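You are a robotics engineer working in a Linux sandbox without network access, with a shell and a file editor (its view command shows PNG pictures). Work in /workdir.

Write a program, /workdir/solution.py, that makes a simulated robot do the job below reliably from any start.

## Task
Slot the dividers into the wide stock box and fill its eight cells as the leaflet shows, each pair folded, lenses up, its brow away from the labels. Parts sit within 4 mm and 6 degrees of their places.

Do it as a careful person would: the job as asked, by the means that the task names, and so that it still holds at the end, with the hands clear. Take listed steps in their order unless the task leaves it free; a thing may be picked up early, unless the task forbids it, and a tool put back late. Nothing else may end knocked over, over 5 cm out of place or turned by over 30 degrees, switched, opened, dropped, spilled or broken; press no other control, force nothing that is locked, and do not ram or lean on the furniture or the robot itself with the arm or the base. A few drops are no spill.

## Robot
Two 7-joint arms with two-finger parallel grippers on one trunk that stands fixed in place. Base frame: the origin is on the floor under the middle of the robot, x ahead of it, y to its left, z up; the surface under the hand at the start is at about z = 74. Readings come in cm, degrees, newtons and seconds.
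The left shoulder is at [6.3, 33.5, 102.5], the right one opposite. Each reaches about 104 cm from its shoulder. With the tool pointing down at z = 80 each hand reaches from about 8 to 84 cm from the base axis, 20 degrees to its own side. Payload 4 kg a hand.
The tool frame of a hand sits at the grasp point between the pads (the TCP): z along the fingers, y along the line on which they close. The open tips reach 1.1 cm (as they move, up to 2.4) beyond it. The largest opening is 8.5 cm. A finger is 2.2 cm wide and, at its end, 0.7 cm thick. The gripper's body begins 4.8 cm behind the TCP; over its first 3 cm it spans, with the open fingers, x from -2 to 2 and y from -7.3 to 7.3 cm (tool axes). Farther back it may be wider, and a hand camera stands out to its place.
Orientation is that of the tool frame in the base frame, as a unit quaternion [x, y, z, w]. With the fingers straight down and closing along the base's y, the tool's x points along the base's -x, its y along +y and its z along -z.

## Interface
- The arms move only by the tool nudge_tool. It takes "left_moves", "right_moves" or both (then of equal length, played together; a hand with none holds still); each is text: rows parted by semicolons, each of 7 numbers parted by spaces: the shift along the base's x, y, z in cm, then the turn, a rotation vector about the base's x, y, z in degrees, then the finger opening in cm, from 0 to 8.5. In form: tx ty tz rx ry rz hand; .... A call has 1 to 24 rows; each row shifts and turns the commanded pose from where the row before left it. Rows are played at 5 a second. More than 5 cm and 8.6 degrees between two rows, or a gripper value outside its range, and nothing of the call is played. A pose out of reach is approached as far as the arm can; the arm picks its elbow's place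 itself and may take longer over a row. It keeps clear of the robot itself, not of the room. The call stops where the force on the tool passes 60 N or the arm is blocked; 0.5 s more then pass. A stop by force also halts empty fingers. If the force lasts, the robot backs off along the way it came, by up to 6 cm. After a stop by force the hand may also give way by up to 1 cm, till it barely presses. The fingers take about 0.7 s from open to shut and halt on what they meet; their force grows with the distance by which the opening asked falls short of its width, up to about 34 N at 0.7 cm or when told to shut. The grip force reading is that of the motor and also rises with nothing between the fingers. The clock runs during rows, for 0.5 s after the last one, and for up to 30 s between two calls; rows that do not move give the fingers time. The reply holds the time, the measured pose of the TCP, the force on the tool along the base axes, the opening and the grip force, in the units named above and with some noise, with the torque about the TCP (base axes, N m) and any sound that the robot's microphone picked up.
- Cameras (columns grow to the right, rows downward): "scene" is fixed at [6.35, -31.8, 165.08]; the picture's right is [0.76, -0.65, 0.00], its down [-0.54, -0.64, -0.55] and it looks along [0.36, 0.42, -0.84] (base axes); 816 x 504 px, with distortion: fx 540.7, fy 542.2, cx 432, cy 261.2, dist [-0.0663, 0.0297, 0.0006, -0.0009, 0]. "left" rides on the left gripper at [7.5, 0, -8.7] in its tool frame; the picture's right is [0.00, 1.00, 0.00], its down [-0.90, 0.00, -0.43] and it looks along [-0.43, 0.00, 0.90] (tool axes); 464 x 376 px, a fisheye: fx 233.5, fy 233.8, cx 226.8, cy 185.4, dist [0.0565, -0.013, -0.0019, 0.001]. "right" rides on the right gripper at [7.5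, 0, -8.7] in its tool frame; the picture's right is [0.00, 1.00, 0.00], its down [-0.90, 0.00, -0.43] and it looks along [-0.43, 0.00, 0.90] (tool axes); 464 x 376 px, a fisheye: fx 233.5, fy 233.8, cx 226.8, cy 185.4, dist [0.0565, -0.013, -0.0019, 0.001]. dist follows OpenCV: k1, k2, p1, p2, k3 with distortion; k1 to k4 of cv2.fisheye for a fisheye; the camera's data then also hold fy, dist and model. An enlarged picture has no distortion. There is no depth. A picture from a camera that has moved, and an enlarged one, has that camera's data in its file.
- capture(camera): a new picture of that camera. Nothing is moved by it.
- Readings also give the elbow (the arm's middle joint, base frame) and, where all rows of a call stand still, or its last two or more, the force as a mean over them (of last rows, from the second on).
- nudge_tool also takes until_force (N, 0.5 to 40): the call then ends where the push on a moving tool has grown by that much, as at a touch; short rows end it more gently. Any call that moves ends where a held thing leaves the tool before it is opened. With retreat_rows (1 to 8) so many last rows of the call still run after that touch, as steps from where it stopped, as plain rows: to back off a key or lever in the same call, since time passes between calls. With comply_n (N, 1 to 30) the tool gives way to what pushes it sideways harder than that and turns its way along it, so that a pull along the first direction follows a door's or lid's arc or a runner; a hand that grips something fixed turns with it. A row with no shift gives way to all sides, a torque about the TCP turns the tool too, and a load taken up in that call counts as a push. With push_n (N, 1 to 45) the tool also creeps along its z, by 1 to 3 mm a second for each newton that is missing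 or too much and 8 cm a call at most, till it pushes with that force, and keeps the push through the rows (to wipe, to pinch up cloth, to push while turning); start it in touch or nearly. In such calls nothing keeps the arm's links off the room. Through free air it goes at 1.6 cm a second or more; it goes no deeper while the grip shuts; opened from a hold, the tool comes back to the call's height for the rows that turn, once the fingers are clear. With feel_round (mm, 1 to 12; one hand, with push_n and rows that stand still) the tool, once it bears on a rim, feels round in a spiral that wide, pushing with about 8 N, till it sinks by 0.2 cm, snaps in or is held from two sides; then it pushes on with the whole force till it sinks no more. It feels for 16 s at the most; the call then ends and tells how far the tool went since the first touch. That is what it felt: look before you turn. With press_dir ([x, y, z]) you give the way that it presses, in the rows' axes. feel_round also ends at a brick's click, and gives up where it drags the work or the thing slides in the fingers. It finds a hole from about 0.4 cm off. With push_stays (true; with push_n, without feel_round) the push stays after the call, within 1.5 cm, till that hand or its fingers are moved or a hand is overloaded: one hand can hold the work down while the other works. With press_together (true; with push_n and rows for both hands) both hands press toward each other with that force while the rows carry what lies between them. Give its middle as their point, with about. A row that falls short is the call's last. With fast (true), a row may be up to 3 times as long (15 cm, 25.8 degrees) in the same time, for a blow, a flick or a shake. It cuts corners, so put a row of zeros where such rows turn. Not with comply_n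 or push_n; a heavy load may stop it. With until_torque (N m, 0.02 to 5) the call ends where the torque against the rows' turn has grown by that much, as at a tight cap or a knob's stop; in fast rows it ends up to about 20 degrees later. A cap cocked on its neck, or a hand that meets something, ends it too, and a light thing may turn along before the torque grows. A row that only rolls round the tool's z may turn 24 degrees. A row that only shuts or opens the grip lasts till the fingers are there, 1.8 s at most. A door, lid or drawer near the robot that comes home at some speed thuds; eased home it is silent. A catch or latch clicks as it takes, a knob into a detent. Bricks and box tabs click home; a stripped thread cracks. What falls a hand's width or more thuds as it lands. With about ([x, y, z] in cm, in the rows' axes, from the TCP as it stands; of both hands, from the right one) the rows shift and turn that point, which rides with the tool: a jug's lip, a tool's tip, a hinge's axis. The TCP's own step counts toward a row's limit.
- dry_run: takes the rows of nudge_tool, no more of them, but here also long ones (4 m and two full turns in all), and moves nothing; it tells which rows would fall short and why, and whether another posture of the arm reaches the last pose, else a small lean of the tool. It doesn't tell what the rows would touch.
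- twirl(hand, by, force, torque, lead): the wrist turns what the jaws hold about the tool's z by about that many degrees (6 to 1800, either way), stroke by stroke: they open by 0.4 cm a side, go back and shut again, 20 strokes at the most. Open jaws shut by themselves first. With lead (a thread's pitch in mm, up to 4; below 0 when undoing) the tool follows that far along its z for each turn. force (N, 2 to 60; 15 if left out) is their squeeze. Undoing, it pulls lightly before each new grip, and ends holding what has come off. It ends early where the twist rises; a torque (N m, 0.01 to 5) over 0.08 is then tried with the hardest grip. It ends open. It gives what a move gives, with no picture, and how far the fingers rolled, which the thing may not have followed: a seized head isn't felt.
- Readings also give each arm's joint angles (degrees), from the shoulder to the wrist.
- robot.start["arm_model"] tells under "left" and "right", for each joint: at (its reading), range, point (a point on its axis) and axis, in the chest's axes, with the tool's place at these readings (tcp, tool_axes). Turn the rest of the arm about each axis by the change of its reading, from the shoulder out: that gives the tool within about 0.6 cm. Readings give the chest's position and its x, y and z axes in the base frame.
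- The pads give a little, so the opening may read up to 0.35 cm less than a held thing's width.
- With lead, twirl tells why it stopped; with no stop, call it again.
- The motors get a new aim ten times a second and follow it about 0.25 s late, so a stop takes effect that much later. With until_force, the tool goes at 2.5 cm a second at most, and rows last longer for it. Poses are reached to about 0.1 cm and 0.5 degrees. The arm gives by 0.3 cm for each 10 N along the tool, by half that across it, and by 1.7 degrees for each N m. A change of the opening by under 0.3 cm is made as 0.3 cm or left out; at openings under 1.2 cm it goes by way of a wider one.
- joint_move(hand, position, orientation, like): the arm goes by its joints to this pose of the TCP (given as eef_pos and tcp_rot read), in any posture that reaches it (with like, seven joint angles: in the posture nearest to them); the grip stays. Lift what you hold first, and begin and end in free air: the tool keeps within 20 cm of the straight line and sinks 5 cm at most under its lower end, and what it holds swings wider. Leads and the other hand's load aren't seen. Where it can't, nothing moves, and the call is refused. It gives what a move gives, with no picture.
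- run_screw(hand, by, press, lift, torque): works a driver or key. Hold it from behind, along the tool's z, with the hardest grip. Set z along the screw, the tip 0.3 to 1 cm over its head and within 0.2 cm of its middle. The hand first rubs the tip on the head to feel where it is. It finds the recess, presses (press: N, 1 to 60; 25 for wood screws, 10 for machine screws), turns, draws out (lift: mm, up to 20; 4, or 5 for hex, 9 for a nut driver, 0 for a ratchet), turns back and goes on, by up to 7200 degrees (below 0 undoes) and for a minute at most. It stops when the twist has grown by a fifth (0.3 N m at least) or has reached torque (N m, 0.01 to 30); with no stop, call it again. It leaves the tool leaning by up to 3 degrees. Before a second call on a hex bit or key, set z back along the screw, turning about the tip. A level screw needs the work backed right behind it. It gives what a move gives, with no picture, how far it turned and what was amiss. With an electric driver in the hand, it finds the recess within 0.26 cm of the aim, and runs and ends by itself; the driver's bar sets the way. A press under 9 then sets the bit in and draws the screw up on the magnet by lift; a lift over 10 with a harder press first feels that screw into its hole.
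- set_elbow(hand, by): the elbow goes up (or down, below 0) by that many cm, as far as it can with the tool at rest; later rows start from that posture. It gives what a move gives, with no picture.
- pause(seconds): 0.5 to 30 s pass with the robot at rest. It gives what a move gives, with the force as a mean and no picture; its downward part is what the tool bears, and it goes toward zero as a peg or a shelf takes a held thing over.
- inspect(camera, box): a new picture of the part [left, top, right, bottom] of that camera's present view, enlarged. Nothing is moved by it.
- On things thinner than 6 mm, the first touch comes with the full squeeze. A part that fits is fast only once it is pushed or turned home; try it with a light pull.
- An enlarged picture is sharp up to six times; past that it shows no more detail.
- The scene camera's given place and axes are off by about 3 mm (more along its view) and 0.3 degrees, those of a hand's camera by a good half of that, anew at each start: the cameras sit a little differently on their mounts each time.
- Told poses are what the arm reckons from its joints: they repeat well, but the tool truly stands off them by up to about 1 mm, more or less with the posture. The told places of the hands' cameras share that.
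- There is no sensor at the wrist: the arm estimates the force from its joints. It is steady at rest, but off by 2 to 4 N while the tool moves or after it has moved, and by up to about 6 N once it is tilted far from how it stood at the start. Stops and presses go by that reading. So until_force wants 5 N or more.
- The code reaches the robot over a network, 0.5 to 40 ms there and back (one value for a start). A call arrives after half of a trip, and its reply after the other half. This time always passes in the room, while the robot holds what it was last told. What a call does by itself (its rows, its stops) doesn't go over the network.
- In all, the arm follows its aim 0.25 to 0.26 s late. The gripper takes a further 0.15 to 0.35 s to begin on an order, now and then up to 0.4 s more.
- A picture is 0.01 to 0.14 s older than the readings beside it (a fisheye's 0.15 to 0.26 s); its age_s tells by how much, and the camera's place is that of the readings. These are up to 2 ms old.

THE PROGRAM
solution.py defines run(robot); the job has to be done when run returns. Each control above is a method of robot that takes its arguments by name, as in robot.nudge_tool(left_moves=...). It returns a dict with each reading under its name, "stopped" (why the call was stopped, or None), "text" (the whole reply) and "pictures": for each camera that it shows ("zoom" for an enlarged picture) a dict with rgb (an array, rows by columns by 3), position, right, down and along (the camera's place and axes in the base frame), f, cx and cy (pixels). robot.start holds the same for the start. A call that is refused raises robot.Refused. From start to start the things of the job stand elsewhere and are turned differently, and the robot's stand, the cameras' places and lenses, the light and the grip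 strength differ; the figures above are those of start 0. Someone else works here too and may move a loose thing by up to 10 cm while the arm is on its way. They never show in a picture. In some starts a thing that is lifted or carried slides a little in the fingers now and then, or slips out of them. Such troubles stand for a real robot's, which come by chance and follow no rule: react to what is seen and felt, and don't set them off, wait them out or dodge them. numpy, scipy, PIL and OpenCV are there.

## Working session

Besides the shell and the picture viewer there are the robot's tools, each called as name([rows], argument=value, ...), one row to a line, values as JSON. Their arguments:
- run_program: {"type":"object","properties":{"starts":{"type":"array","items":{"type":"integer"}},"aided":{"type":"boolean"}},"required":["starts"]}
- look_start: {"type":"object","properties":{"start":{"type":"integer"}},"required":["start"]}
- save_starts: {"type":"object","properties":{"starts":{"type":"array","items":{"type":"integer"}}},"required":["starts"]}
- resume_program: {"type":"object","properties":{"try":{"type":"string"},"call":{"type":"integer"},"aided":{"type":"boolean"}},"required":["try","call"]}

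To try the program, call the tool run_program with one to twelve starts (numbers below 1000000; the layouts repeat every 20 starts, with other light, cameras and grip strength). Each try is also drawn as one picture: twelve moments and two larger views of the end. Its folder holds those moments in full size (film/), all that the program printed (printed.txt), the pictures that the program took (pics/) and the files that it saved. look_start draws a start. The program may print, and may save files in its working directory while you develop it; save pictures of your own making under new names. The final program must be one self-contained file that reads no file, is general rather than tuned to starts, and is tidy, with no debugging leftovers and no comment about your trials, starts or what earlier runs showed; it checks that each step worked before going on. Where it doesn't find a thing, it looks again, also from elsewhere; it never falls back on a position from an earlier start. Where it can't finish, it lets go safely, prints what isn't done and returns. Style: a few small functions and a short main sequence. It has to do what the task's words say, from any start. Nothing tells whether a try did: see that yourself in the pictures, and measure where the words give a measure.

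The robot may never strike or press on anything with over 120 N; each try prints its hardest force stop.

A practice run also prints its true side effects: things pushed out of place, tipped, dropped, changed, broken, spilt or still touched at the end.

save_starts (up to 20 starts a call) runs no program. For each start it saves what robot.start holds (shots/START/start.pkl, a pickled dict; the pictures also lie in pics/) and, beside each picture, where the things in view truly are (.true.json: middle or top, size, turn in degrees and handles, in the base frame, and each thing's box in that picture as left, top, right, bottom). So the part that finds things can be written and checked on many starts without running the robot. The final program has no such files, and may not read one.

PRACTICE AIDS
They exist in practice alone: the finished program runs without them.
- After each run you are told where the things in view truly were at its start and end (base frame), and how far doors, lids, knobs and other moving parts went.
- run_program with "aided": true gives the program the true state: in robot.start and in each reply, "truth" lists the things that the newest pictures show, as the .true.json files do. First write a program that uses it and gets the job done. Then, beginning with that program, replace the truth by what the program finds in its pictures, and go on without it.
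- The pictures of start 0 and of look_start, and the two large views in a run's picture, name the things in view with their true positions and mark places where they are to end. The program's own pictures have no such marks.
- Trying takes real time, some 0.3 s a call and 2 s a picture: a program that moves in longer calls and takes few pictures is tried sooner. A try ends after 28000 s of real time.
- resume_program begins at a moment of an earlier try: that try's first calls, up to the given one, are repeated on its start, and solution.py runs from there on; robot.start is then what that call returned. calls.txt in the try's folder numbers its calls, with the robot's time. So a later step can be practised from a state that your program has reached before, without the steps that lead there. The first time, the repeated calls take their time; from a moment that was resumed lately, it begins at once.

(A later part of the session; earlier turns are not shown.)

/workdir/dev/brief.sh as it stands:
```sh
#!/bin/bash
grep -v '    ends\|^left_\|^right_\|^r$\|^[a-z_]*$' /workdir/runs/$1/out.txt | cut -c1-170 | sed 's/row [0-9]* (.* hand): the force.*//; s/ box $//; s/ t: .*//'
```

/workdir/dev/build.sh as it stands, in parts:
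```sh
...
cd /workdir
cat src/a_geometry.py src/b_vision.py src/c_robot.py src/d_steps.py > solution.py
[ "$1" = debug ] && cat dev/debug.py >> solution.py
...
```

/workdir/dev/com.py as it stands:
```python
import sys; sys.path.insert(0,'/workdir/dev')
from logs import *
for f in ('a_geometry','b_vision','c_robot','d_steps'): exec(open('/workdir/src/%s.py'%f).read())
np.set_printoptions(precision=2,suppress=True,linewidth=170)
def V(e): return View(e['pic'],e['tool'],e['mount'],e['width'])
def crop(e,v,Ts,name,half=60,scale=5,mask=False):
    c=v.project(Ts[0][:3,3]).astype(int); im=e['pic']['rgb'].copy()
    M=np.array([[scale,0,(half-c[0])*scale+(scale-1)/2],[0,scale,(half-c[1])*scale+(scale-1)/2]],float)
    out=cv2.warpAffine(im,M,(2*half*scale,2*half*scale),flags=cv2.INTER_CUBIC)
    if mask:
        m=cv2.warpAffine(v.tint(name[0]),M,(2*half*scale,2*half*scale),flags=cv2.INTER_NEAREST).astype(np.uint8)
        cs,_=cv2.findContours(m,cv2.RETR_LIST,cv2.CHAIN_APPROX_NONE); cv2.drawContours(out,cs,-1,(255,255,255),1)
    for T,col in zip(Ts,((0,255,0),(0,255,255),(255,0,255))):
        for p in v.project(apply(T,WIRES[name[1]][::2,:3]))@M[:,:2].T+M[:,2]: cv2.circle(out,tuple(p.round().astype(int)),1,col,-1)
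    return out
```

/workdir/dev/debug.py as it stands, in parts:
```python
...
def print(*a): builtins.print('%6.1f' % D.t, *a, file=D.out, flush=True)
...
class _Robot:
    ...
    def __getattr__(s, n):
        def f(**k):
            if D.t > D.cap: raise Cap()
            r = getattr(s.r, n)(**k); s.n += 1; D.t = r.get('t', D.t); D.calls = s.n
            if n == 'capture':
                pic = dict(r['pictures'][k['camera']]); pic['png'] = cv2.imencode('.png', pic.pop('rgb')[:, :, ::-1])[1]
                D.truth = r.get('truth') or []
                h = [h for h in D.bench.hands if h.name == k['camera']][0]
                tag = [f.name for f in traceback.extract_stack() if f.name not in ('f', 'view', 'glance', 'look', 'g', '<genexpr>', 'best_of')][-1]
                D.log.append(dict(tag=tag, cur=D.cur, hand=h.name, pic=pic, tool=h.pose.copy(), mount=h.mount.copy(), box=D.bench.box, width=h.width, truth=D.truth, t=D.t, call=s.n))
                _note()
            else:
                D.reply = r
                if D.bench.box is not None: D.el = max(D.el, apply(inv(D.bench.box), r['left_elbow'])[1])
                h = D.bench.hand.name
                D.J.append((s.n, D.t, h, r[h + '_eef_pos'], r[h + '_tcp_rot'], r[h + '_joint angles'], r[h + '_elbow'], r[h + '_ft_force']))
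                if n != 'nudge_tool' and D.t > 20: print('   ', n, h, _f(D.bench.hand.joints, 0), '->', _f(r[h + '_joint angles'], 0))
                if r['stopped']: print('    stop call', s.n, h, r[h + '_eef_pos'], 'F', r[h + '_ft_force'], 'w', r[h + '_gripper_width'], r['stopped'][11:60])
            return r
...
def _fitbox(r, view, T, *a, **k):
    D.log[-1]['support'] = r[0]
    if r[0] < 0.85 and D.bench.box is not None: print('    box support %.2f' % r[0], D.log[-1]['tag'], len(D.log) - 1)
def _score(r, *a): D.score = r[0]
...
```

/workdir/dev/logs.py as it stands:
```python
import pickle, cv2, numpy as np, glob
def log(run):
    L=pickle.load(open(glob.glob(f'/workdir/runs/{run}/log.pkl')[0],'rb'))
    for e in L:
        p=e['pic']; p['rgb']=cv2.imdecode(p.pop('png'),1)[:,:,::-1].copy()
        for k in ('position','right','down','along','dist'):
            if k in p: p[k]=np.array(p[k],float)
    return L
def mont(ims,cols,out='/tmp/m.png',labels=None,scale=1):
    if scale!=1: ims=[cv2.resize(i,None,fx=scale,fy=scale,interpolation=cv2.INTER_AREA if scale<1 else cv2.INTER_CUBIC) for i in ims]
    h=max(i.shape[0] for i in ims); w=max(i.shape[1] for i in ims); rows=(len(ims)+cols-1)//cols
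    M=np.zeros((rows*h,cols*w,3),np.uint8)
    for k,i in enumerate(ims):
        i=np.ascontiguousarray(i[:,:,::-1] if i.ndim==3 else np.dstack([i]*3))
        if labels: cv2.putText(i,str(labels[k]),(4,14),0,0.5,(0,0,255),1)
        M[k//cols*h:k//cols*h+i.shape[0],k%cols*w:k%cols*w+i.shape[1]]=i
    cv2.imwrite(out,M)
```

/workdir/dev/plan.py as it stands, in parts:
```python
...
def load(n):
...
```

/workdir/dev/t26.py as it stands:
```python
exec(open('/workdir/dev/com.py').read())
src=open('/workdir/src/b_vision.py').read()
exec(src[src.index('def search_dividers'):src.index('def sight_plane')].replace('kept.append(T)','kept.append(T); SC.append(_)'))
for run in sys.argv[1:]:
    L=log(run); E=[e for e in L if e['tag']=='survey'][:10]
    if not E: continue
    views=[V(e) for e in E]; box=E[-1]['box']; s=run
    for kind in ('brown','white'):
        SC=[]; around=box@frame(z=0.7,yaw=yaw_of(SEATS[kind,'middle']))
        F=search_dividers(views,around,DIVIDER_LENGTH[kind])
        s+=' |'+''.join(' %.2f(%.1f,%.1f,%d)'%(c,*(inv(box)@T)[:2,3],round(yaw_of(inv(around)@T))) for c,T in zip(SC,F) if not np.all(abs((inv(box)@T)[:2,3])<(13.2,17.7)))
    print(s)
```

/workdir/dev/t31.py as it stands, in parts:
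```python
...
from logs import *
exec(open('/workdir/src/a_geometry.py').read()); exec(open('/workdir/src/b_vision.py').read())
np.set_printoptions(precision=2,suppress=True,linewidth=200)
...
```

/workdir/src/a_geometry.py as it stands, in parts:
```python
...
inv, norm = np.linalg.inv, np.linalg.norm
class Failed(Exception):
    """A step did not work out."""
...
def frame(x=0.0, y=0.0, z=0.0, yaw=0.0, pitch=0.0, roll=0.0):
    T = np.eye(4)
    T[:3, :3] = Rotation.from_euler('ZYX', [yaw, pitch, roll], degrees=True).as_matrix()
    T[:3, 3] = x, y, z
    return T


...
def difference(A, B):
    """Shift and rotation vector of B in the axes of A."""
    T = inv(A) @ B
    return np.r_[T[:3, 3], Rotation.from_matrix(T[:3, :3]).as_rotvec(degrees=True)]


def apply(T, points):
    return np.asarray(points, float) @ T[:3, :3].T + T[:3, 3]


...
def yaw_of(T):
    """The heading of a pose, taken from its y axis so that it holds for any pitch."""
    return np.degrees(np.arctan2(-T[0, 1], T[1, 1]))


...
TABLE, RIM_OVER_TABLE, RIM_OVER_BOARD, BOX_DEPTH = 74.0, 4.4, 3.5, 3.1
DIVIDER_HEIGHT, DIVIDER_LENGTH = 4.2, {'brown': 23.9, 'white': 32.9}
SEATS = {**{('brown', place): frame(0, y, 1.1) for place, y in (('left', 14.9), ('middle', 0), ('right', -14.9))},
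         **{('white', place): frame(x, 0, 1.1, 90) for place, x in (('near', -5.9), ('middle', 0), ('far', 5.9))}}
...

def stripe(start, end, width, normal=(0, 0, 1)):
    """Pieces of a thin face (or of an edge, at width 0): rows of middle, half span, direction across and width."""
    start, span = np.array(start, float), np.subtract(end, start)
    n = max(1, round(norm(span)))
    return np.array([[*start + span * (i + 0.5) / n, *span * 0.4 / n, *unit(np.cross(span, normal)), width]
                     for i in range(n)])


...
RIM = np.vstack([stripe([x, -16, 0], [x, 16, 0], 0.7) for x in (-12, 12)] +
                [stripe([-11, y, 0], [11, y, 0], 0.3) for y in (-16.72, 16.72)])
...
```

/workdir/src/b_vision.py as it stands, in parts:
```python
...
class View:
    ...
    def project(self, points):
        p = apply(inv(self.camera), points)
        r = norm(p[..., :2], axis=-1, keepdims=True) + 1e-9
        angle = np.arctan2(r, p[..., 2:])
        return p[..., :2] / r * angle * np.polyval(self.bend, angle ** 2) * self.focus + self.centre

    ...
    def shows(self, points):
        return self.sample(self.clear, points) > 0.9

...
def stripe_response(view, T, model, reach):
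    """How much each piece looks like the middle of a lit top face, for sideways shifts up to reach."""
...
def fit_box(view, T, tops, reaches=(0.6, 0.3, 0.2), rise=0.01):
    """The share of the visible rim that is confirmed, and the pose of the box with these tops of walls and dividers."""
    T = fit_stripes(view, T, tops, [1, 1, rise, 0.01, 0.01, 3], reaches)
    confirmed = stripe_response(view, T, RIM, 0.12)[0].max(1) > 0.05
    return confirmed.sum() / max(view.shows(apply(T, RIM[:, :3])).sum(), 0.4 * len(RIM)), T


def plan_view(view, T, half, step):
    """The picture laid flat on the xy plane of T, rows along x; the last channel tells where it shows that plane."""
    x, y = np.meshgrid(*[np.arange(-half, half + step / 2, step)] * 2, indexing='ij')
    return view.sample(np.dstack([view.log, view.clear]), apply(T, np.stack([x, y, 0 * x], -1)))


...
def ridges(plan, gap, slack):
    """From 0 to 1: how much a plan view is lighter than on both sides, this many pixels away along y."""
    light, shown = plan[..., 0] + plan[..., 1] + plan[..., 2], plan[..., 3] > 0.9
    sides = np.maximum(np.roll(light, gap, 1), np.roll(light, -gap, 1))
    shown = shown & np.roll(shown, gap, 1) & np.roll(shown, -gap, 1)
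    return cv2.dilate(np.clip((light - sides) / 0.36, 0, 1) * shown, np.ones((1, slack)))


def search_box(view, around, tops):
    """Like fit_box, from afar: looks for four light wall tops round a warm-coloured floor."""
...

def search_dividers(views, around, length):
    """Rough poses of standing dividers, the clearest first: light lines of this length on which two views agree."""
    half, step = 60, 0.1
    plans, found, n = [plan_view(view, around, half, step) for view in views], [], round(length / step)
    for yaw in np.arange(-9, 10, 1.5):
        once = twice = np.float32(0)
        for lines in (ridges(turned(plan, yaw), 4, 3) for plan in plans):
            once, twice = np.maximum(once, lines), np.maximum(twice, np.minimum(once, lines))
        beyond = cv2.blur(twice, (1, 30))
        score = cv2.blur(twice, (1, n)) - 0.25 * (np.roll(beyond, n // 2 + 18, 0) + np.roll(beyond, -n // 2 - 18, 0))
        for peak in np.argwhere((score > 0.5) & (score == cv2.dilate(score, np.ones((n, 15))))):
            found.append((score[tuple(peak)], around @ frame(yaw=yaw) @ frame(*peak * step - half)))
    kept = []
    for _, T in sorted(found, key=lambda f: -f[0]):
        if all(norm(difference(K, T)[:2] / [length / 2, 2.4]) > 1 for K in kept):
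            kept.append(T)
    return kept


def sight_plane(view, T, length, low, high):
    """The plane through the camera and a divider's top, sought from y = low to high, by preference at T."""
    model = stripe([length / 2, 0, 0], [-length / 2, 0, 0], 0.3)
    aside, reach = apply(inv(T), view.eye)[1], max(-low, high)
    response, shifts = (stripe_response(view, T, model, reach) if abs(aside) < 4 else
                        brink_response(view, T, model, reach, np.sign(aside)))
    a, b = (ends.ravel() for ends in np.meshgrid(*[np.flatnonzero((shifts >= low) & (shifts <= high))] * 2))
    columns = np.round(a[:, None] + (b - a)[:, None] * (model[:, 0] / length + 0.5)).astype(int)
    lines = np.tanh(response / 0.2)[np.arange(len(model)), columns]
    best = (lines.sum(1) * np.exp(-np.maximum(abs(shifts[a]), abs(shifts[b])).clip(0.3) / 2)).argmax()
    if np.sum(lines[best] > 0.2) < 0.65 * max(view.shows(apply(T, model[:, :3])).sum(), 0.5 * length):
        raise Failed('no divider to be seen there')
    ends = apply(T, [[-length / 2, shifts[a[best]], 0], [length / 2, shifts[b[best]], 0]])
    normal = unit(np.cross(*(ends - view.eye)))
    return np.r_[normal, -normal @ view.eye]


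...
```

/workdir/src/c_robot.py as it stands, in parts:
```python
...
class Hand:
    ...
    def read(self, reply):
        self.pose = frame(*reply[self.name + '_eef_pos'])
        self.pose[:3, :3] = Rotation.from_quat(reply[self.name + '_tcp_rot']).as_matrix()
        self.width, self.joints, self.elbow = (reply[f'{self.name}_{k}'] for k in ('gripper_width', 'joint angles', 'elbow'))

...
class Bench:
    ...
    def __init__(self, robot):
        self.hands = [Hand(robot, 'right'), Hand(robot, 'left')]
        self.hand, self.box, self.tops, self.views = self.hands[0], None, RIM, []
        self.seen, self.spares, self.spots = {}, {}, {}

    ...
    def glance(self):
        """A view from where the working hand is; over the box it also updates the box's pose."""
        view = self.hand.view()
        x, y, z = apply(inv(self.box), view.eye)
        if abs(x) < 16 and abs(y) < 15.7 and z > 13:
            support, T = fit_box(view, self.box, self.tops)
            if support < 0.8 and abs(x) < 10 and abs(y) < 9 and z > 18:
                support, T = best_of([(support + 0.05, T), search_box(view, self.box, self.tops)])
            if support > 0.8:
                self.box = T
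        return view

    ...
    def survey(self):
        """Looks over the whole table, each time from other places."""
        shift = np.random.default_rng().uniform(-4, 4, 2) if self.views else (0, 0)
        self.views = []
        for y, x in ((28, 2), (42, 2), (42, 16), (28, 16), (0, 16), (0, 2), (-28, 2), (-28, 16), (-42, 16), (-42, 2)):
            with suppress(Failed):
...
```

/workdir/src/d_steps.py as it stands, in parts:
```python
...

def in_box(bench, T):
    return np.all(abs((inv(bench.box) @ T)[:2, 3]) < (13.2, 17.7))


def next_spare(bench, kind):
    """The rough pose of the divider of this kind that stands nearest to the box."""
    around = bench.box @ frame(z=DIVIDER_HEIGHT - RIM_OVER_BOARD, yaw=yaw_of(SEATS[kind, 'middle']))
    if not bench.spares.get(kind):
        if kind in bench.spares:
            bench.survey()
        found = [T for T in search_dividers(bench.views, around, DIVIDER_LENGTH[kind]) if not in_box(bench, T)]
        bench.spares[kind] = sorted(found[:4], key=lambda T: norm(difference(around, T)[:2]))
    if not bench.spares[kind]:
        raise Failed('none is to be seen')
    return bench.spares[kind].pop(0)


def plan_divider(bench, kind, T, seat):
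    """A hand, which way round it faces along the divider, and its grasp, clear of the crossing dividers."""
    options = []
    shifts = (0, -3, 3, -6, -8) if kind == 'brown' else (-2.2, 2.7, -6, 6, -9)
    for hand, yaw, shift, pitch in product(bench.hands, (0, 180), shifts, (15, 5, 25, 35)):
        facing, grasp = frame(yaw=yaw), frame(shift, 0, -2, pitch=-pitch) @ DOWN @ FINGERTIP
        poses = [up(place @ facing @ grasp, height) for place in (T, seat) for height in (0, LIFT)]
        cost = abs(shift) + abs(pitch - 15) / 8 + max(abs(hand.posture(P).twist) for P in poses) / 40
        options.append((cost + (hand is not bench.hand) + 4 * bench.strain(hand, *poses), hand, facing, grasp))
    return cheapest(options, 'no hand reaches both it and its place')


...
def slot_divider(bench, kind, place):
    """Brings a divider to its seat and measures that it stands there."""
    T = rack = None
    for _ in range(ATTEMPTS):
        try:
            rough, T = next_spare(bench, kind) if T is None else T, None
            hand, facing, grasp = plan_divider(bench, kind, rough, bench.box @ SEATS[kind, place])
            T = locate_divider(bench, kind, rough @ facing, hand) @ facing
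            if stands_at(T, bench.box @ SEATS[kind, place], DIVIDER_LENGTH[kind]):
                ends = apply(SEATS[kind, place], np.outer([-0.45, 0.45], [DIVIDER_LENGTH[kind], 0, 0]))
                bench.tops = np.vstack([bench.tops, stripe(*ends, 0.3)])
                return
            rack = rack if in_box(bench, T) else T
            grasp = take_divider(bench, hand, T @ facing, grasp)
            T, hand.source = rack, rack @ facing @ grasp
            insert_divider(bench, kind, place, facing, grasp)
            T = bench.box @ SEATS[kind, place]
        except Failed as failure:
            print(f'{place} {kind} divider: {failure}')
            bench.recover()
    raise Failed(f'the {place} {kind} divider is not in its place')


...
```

View /tmp/m.png

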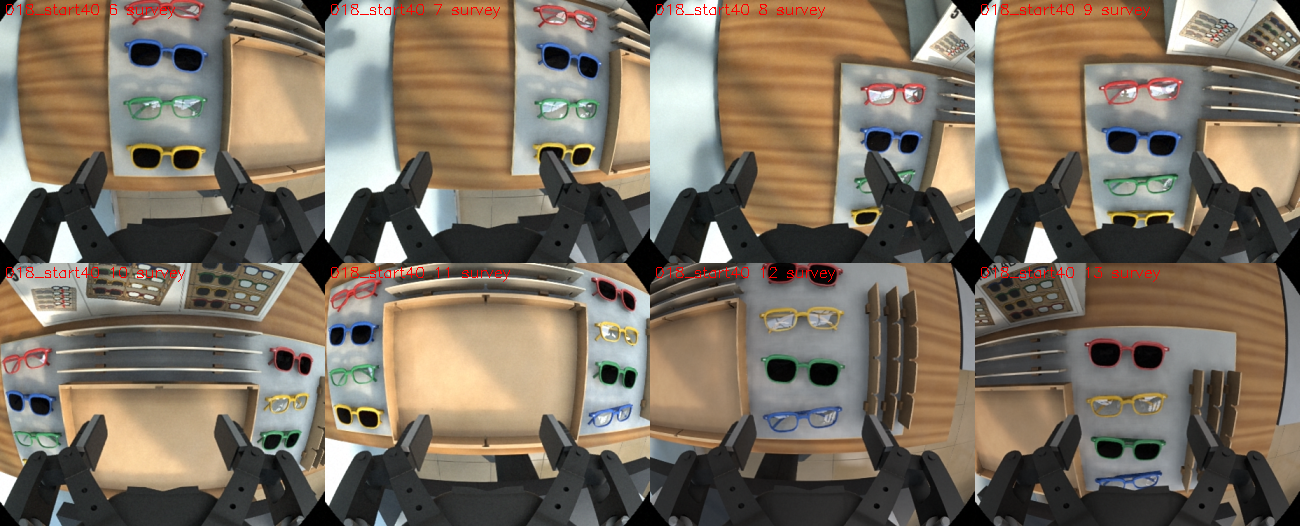

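```bash
cd /workdir; dev/brief.sh 018_start40 | awk '/== brown divider left/{f=1} /== white divider middle/{f=0} f' | cut -c1-170; python - <<'E'
exec(open('/workdir/dev/com.py').read())
L=log('018_start40')
for i in range(28,58):
    e=L[i]; print(i,e['tag'],e['cur'],apply(inv(e['box']),V(e).eye).round(1), e['box'][:2,3].round(2)) if i in (28,29,30,31,32,33,34,35,36,41,42,43,44) else 0
E
```

```text
  57.3 == brown divider left call 37
  57.3   plan right yaw 0 grasp [-0.62 0.00 0.32]
  66.4   divider at [2.58 -38.48 0.70] yaw 0.1 pitch -0.0 from rough [-2.32 -0.08 -0.00] err [-0.10 -0.06 0.03] true top 79.1 tilt 0
  84.5   plan right yaw 0 grasp [-0.62 0.00 0.32]
  93.4   divider at [0.04 14.90 0.77] yaw -0.1 pitch 0.1 from rough [0.00 0.07 -0.32] err [-0.11 -0.06 0.35] true top 79.5 tilt 0
  93.4 == brown divider middle call 56
  93.4   plan right yaw 0 grasp [-0.21 0.00 0.39]
 100.0   divider at [2.68 -42.06 0.70] yaw 0.6 pitch -0.0 from rough [-0.96 0.09 0.02] err [-0.06 -0.09 0.01] true top 79.1 tilt 0
 114.0     feel left 0.17 w 0.29
 117.2   plan right yaw 0 grasp [-0.62 0.00 0.32]
 126.2   divider at [0.02 -0.03 1.05] yaw -0.1 pitch 0.2 from rough [-0.00 -0.04 -0.07] err [-0.09 0.02 0.07] true top 79.5 tilt 0 box [0.18 0.01 -0.02 -0.21]
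 126.2 == brown divider right call 76
 126.2   plan right yaw 0 grasp [-0.21 0.00 0.39]
 134.8   divider at [2.84 -45.70 0.70] yaw 0.5 pitch -0.0 from rough [-1.16 0.06 0.01] err [-0.15 -0.10 0.02] true top 79.1 tilt 0
 151.6   plan right yaw 0 grasp [-0.62 0.00 0.32]
 155.8     set_elbow left [2 26 51 103 -22 62 57] -> [-14 21 28 103 -11 59 46]
 161.9   divider at [0.06 -14.95 0.93] yaw 0.0 pitch 0.1 from rough [0.00 -0.25 -0.19] err [-0.18 -0.00 0.19] true top 79.5 tilt 0
 161.9 == white divider near call 97
 161.9   plan left yaw 180 grasp [-2.82 0.00 0.32]
 171.3   divider at [17.80 -0.23 0.70] yaw -90.0 pitch 0.0 from rough [-0.27 -0.30 0.00] err [-0.02 0.05 0.01] true top 79.1 tilt 0
 173.2     set_elbow left [-11 50 -38 70 16 63 69] -> [3 45 -7 71 -10 62 87]
 187.0     stop call 110 left [39.45, 16.64, 79.77] F [0.9, -1.6, -1.2] w 0.29 
 187.0     feel left 0.23 w 0.29
 190.0   plan left yaw 180 grasp [-2.82 0.00 0.32]
 192.6     box support 0.79 locate_divider 34
 195.2   divider at [-5.88 0.03 0.90] yaw -90.4 pitch 0.9 from rough [0.00 0.03 -0.21] err [0.10 -0.01 0.24] true top 79.5 tilt 0 box [-0.01 0.08 -0.04 0.05]
28 insert_divider brown divider right [  6.6 -15.   18.4] [45.48 14.11]
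29 locate_divider brown divider right [ -0.2 -24.9  21.4] [45.41 14.16]
30 locate_divider brown divider right [ -0.1 -14.6  21.3] [45.41 14.16]
31 locate_divider white divider near [  8.3 -16.9  20.9] [45.35 13.95]
32 locate_divider white divider near [18.2 -0.5 20.9] [45.35 13.95]
33 insert_divider white divider near [-5.8 -2.1 19.2] [45.35 13.95]
34 locate_divider white divider near [-15.9 -11.6  21.3] [45.28 13.87]
35 locate_divider white divider near [-5.6  0.2 21.3] [45.28 13.87]
36 locate_divider white divider middle [ 11.2 -16.8  20.9] [45.29 13.88]
41 locate_divider white divider far [ 8.5  0.9 21.1] [45.31 13.83]
42 locate_divider white divider far [17.7 17.8 20.7] [45.31 13.83]
43 locate_divider white divider far [10.5  0.9 19.9] [45.31 13.83]
44 locate_divider white divider far [17.7 17.9 19.9] [45.31 13.83]
```

```bash
cd /workdir; python - <<'E'
exec(open('/workdir/dev/com.py').read())
ims=[]
for run in ('018_start40','016_start24','018_start42','018_start57'):
    L=log(run); E=[e for e in L if e['tag']=='survey'][:10]; views=[V(e) for e in E]; box=E[-1]['box']
    row=[]
    for kind,c in (('white',frame(17.7,0,.7,90)),('brown',frame(2.5,-41.9,.7))):
        R=np.sort([ridges(plan_view(v,box@c,26,0.1),4,3) for v in views],0)
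        row+=[R[-1][:,190:330],R[-2][:,190:330]]
    ims.append((np.hstack(row)*255).astype(np.uint8))
mont(ims,2)
E
```

```text
(no output)
```

View /tmp/m.png

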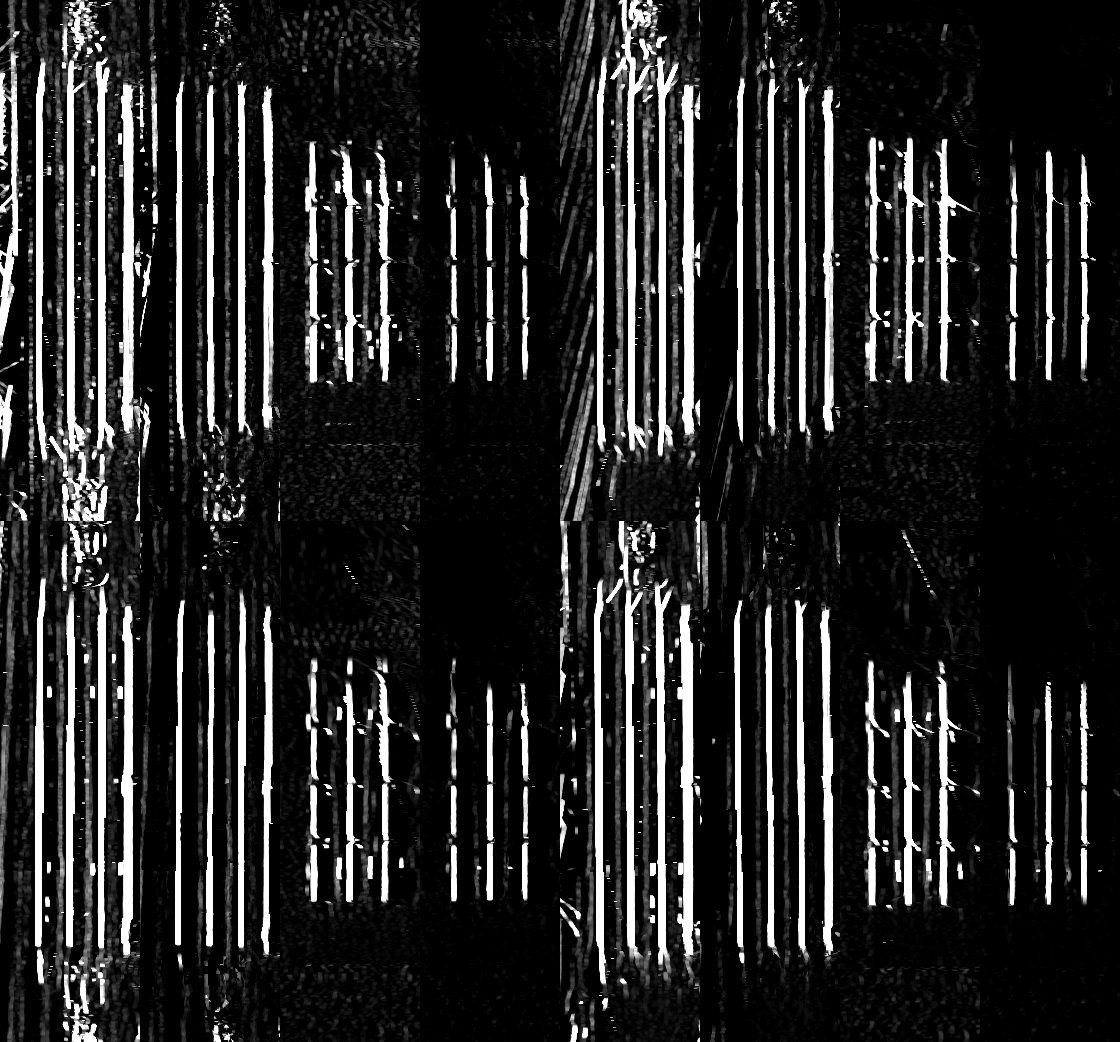

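```bash
cd /workdir; python - <<'E'
p='src/b_vision.py'; s=open(p).read()
a=s.index('def search_dividers('); b=s.index('def sight_plane(')
s=s[:a]+'''def search_dividers(views, box, kind):
    """Rough poses of dividers that stand beside the box, the clearest first: light lines on which two views agree."""
    half, step, length = 60, 0.1, DIVIDER_LENGTH[kind]
    around = box @ frame(z=DIVIDER_HEIGHT - RIM_OVER_BOARD, yaw=yaw_of(SEATS[kind, 'middle']))
    plans, found, n = [plan_view(view, around, half, step) for view in views], [], round(length / step)
    for yaw in np.arange(-6, 7, 1.5):
        once = twice = np.float32(0)
        for lines in (ridges(turned(plan, yaw), 4, 3) for plan in plans):
            once, twice = np.maximum(once, lines), np.maximum(twice, np.minimum(once, lines))
        beyond = cv2.blur(twice, (1, 30))
        score = cv2.blur(twice, (1, n)) - 0.25 * (np.roll(beyond, n // 2 + 18, 0) + np.roll(beyond, -n // 2 - 18, 0))
        for peak in np.argwhere((score > 0.53) & (score == cv2.dilate(score, np.ones((n, 15))))):
            found.append((score[tuple(peak)], around @ frame(yaw=yaw) @ frame(*peak * step - half)))
    kept = []
    for _, T in sorted(found, key=lambda f: -f[0]):
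        if not in_box(box, T) and all(norm(difference(K, T)[:2] / [length, 2]) > 1 for K in kept):
            kept.append(T)
    return kept


'''+s[b:]
open(p,'w').write(s)
p='src/a_geometry.py'; s=open(p).read()
s=s.replace('''def stripe(start''','''def in_box(box, T):
    return np.all(abs((inv(box) @ T)[:2, 3]) < (13.2, 17.7))


def stripe(start''')
open(p,'w').write(s)
p='src/d_steps.py'; s=open(p).read()
a=s.index('def in_box('); b=s.index('def plan_divider(')
s=s[:a]+'''def next_spare(bench, kind):
    """The rough pose of the divider of this kind that stands nearest to the box."""
    if not bench.spares.get(kind):
        if kind in bench.spares:
            bench.survey()
        missing = sum(seat[0] == kind and seat not in bench.seated for seat in SEATS)
        found = search_dividers(bench.views, bench.box, kind)[:missing]
        bench.spares[kind] = sorted(found, key=lambda T: norm(difference(bench.box, T)[:2]))
    if not bench.spares[kind]:
        raise Failed('none is to be seen')
    return bench.spares[kind].pop(0)


'''+s[b:]
s=s.replace('in_box(bench, ','in_box(bench.box, ')
s=s.replace('''                ends = apply(SEATS[kind, place], np.outer([-0.45, 0.45], [DIVIDER_LENGTH[kind], 0, 0]))
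                bench.tops = np.vstack([bench.tops, stripe(*ends, 0.3)])
                return
''','''                return bench.seated.append((kind, place))
''')
open(p,'w').write(s)
p='src/c_robot.py'; s=open(p).read()
s=s.replace('''        self.hand, self.box, self.tops, self.views = self.hands[0], None, RIM, []
''','''        self.hand, self.box, self.seated, self.views = self.hands[0], None, [], []
''')
s=s.replace('''            support, T = fit_box(view, self.box, self.tops)
''','''            tops = np.vstack([RIM, *(TOPS[seat] for seat in self.seated)])
            support, T = fit_box(view, self.box, tops)
''').replace('search_box(view, self.box, self.tops)','search_box(view, self.box, tops)')
open(p,'w').write(s)
p='src/a_geometry.py'; s=open(p).read()
s=s.replace('''PADS = ''','''TOPS = {seat: stripe(*apply(T, np.outer([-0.45, 0.45], [DIVIDER_LENGTH[seat[0]], 0, 0])), 0.3)
        for seat, T in SEATS.items()}
PADS = ''')
open(p,'w').write(s)
s=open('dev/t26.py').read().replace("F=search_dividers(views,around,DIVIDER_LENGTH[kind])","F=search_dividers(views,box,kind)"); open('dev/t26.py','w').write(s)
E
python dev/t26.py 018_start40 018_start57 018_start42 016_start24
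python - <<'E'
exec(open('/workdir/dev/com.py').read())
ims=[]
for run,i in (('018_start51',2),('018_start51',3),('018_start40',3),('018_start44',3),('018_start51',51),('018_start57',62)):
    e=log(run)[i]; v=V(e); b=[t for t in e['truth'] if t['name']=='wide stock box']
    T=frame(*b[0]['centre'][:2],78.35,(b[0]['yaw']+45)%90-45) if b else e['box']
    s,T=fit_box(v,T,RIM); r=stripe_response(v,T,RIM,0.12)[0].max(1); sh=v.shows(apply(T,RIM[:,:3])); print(run,i,s)
    im=cv2.resize(e['pic']['rgb'],None,fx=1.4,fy=1.4)
    for p,q,k in zip(v.project(apply(T,RIM[:,:3])),r,sh): cv2.circle(im,tuple((p*1.4+.2).round().astype(int)),2,(0,255,0) if q>0.05 else (255,0,0) if k else (0,0,255),-1)
    ims.append(im)
mont(ims,3)
E
```

```text
018_start40 | 0.88(3.5,-42.0,2) 0.80(3.8,-45.5,0) 0.79(4.9,-38.4,0) | 1.00(20.9,-0.3,0) 0.96(17.9,-0.3,0) 0.91(14.4,-0.7,0)
018_start57 | 0.91(3.5,-42.0,0) 0.88(4.4,-38.5,0) 0.66(2.9,-45.8,2) | 0.99(21.0,-0.6,0) 0.99(17.8,0.3,2) 0.94(14.7,-2.6,2)
018_start42 | 0.87(4.6,-41.9,0) 0.82(4.6,-38.5,0) 0.70(2.4,-45.5,0) | 0.97(17.8,-0.2,0) 0.94(20.9,-0.2,0) 0.90(14.5,-2.9,-2)
016_start24 | 0.95(3.2,-41.9,0) 0.88(4.0,-38.5,0) 0.82(4.6,-45.5,0) | 0.99(20.9,-0.2,0) 0.92(14.3,0.1,0) 0.90(17.8,-0.3,0)
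018_start51 2 1.0
018_start51 3 0.9893617021276596
018_start40 3 1.0
018_start44 3 1.0
018_start51 51 0.9344262295081968
018_start57 62 0.7175925925925926
```

View /tmp/m.png

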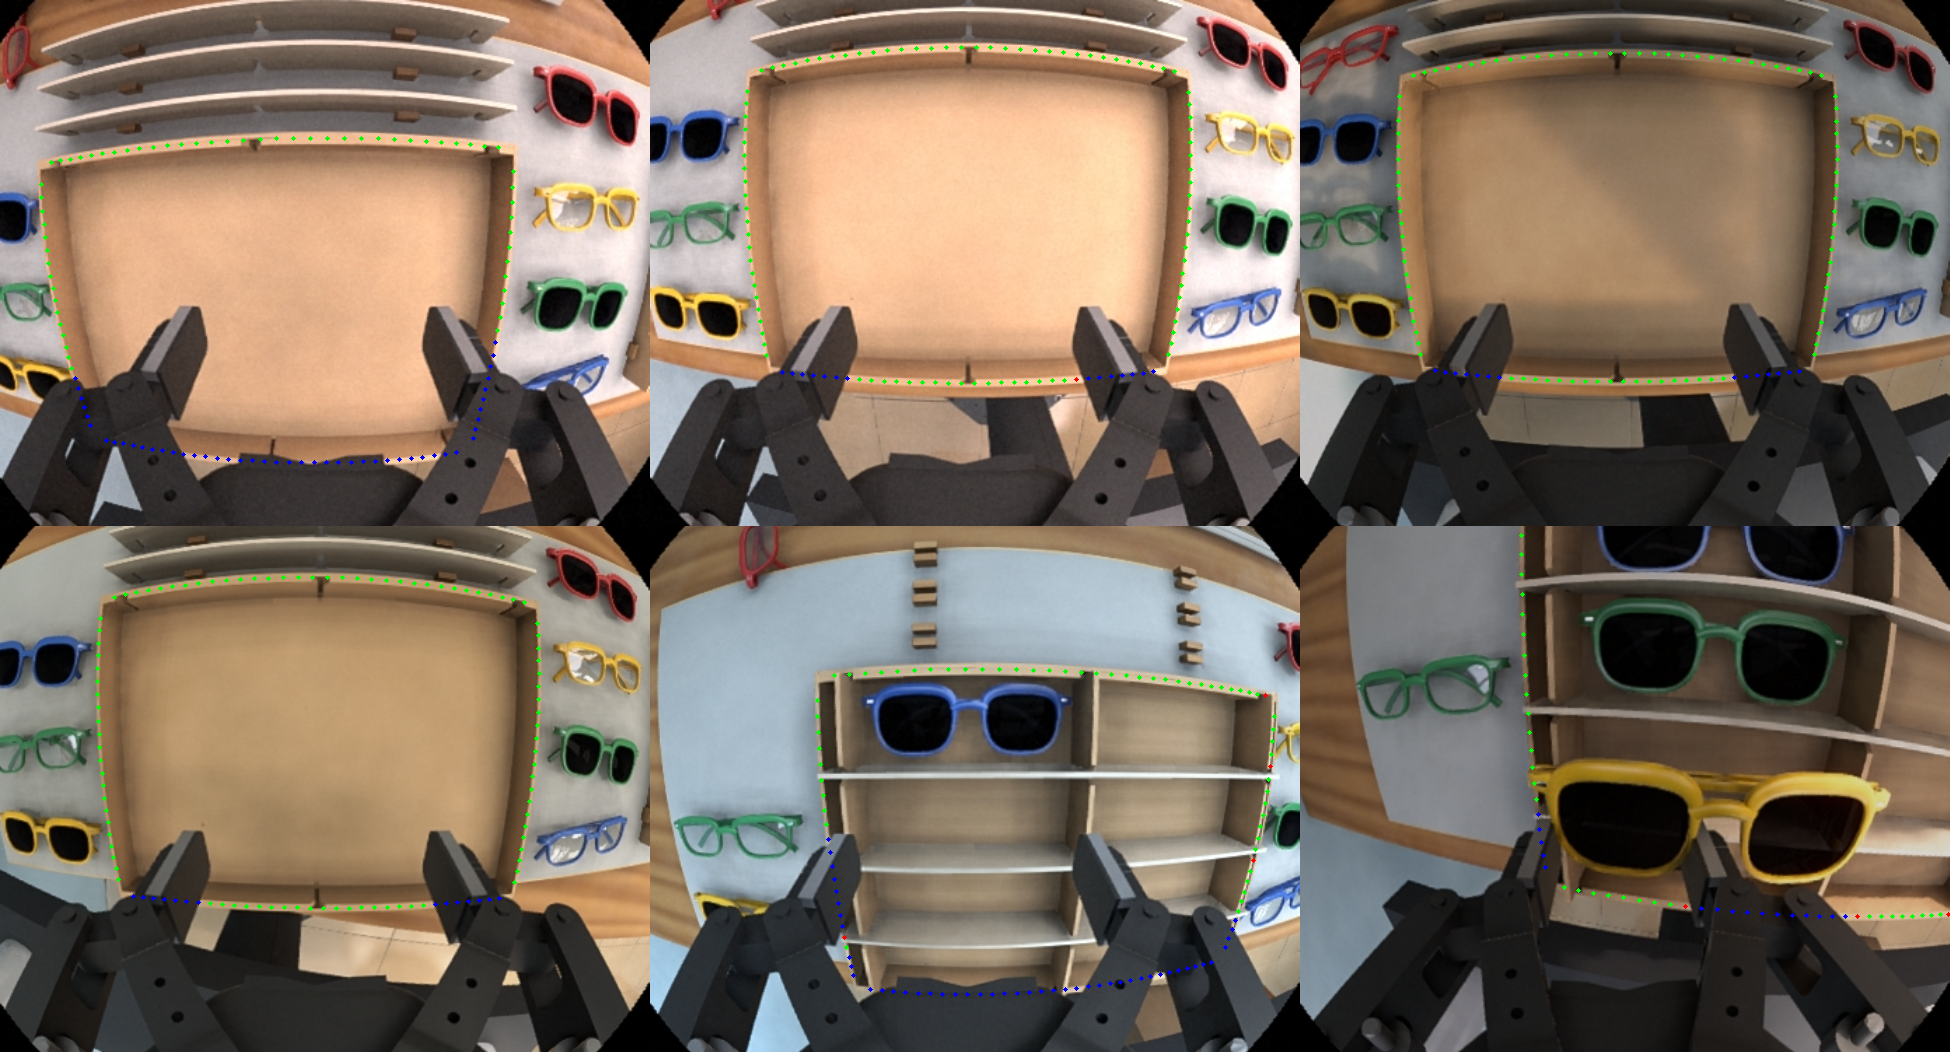

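```bash
cd /workdir; sed -i 's/if support < 0.8 and abs(x) < 10/if support < 0.9 and abs(x) < 10/' src/c_robot.py; sed -i "s/if r\[0\] < 0.85 and D.bench.box is not None:/if r[0] < 0.7 and D.bench.box is not None and not a[1:]:/; s/r\['stopped'\]\[11:60\]/r['stopped'][11:110]/" dev/debug.py; dev/brief.sh 018_start57 | awk '/== red reading/{f=1} f' | cut -c1-170 | head -48; python - <<'E'
import pickle, numpy as np
J=pickle.load(open('runs/018_start57/joints.pkl','rb'))
for j in J:
    if j[2]=='left' and 290<j[0]<302: print(j[0],'%.0f'%j[1],np.round(j[3]),np.round(j[5]),np.round(j[6]))
E
```

```text
 422.3 == red reading glasses call 284
 428.9   located score 0.83 to cell [34.53 39.73 -2.00 -2.33 69.43 -21.05] err [-0.01 0.33 2.16 -0.91] tilt 70/66
 430.6   range 0.77 [1.75 0.16 -0.54 1.34 -2.22 5.21] err [0.06 0.20 0.34 -0.24] tilt 67/66
 430.6   plan left grasp [-1.29 3.40 0.45] axis [0.87 0.07 -0.50] flip False place ('[0.38 26.13 -1.94]', 0)
 433.4     set_elbow left [45 52 45 79 -2 51 -11] -> [28 47 12 78 30 56 -34]
 436.4   confirm 0.83 [0.29 -0.21 0.00 1.18 0.70 2.56] err [0.11 -0.05 0.08 -0.36] tilt 68/66
 438.2   confirm 0.83 [0.02 0.04 -0.00 1.00 0.39 0.64] err [0.12 -0.01 0.06 -1.06] tilt 69/66
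 447.4     stop call 297 left [51.12, 24.38, 85.05] F [2.9, 0.0, 1.8] w 4.52 row 24 (left hand): the arm was blocked (upper ar
 447.4 red reading glasses: the left hand was stopped on its way
 450.3     stop call 299 left [54.27, 24.56, 85.39] F [2.9, -0.2, 1.6] w 4.52 row 7 (left hand): the arm was blocked (upper arm
 460.0     feel left 0.27 w 4.52
 470.1   located score 0.82 to cell [34.74 40.23 -1.76 -4.65 69.99 -18.38] err [-0.04 0.13 2.39 -0.67] tilt 70/66
 471.9   range 0.72 [1.75 0.25 -0.54 1.71 -2.21 6.96] err [0.04 0.07 0.54 0.22] tilt 68/66
 471.9   plan left grasp [-1.75 3.40 0.48] axis [0.87 0.07 -0.50] flip False place ('[0.54 26.16 -1.89]', 0)
 475.4   confirm 0.82 [0.39 -0.10 -0.01 1.26 0.83 1.45] err [0.16 -0.06 0.18 -0.42] tilt 69/66
 477.2   confirm 0.83 [0.15 -0.05 -0.13 0.55 0.23 0.18] err [0.09 -0.09 -0.01 -0.87] tilt 69/66
 480.6 red reading glasses: the fingers did not close on it
 488.8   located score 0.81 to cell [35.08 40.54 -1.71 -5.08 70.00 -17.69] err [-0.00 0.28 2.43 -0.82] tilt 70/66
 490.5   range 0.68 [1.58 0.16 -0.52 1.43 -2.09 6.26] err [0.02 0.18 0.76 0.08] tilt 68/66
 490.5   plan left grasp [-1.35 3.40 0.48] axis [0.87 0.07 -0.50] flip False place ('[0.63 26.15 -1.86]', 0)
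 494.1   confirm 0.84 [0.61 -0.07 -0.05 1.28 0.52 1.97] err [0.19 0.05 0.18 -0.38] tilt 69/66
 496.0   confirm 0.83 [0.08 -0.03 -0.05 0.82 0.69 0.54] err [0.16 0.02 0.09 -0.95] tilt 69/66
 505.9   held score 0.89 [-0.03 0.40 -0.35 3.78 0.31 1.54] w 4.33 err [0.03 -0.05 0.16 0.37] tilt 2/2
 507.0     stop call 332 left [49.41, 23.54, 83.94] F [2.9, 0.5, 2.1] w 4.33 row 2 (left hand): the arm was blocked (upper arm
 507.0 red reading glasses: the left hand was stopped on its way
 509.1     stop call 334 left [49.42, 23.2, 85.29] F [3.6, -0.2, 1.9] w 4.33 row 3 (left hand): the arm was blocked (upper arm
 511.6     stop call 335 left [50.89, 22.1, 85.23] F [4.0, -0.9, 0.8] w 4.33 row 4 (left hand): the arm was blocked (upper arm
 511.6     feel left 7.03 w 4.33
 514.7     set_elbow left [-29 71 -38 68 -13 88 138] -> [-19 65 -14 68 -31 93 152]
 531.3     joint_move left [42 20 -14 93 -161 -60 117] -> [44 28 3 79 6 66 -44]
 567.4 survey 10
 571.6   located score 0.91 to cell [11.70 31.59 -2.63 -0.09 -9.75 -122.80] err [0.09 0.12 0.04 -0.19] tilt 5/5
 573.5     box support 0.53 range_pair 119
 573.5   range 0.91 [0.01 0.02 -0.07 -0.21 -0.57 0.01] err [0.10 0.10 -0.02 -0.19] tilt 4/5
 573.5   plan left grasp [-1.30 3.40 0.44] axis [0.00 0.13 -0.99] flip False place None
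 579.3   confirm 0.90 [0.22 0.01 0.04 0.05 -0.99 0.11] err [-0.01 -0.08 0.02 -0.08] tilt 5/5
 581.1   confirm 0.91 [0.03 -0.02 -0.05 -0.04 -0.12 -0.10] err [-0.04 -0.10 -0.03 -0.18] tilt 5/5
 588.8   held score 0.85 [-0.24 -0.09 0.07 2.38 3.10 2.73] w 4.84 err [-0.06 -0.02 -0.11 -0.06] tilt 3/2
 592.9     feel left 0.28 w 4.84
 597.9   located score 0.87 to cell [-0.06 0.11 0.47 1.26 0.04 0.72] err [-0.07 0.12 0.32 -0.32] tilt 6/5
 597.9 == blue sunglasses call 392
 600.2   located score 0.91 to cell [-0.17 -0.12 0.15 0.05 -0.00 0.72] err [-0.11 -0.05 0.01 -0.32] tilt 5/5
 600.2 == green sunglasses call 394
 601.8   located score 0.89 to cell [-0.16 0.08 0.28 0.62 -0.13 -0.86] err [-0.01 -0.06 0.20 -0.88] tilt 5/5
 601.8 == yellow sunglasses call 396
 603.3   located score 0.79 to cell [-0.01 -0.01 0.29 1.59 0.06 1.04] err [-0.10 -0.02 0.15 0.05] tilt 6/5 box [-0.04 -0.03 -0.14 -0.00]
 603.3 == red sunglasses call 398
 604.8   located score 0.86 to cell [-0.12 0.11 0.50 0.63 -0.09 -0.39] err [-0.05 0.10 0.39 -0.37] tilt 5/5 box [0.03 -0.03 -0.13 0.02]
291 436 [72. 35. 81.] [-2. 69. -8. 32. 10. 86. 19.] [ 45.  35. 118.]
293 438 [72. 35. 78.] [-1. 70. -7. 37. 12. 81. 17.] [ 45.  34. 117.]
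295 440 [72. 35. 78.] [-1. 70. -7. 37. 12. 81. 16.] [ 45.  34. 117.]
296 441 [72. 35. 85.] [-1. 66. -7. 30. 11. 90. 18.] [ 44.  34. 120.]
297 447 [51. 24. 85.] [-29.  71. -47.  65.   2.  90. 129.] [ 40.  53. 117.]
298 449 [51. 24. 85.] [-29.  71. -47.  65.   2.  90. 129.] [ 40.  53. 117.]
299 450 [54. 25. 85.] [-30.  70. -43.  63.  -5.  87. 114.] [ 40.  54. 117.]
300 458 [69. 33. 79.] [-6. 62. -6. 52. -3. 71. 33.] [ 43.  38. 122.]
301 460 [72. 35. 78.] [ 2. 68.  3. 39.  3. 79. 20.] [ 45.  32. 118.]
```

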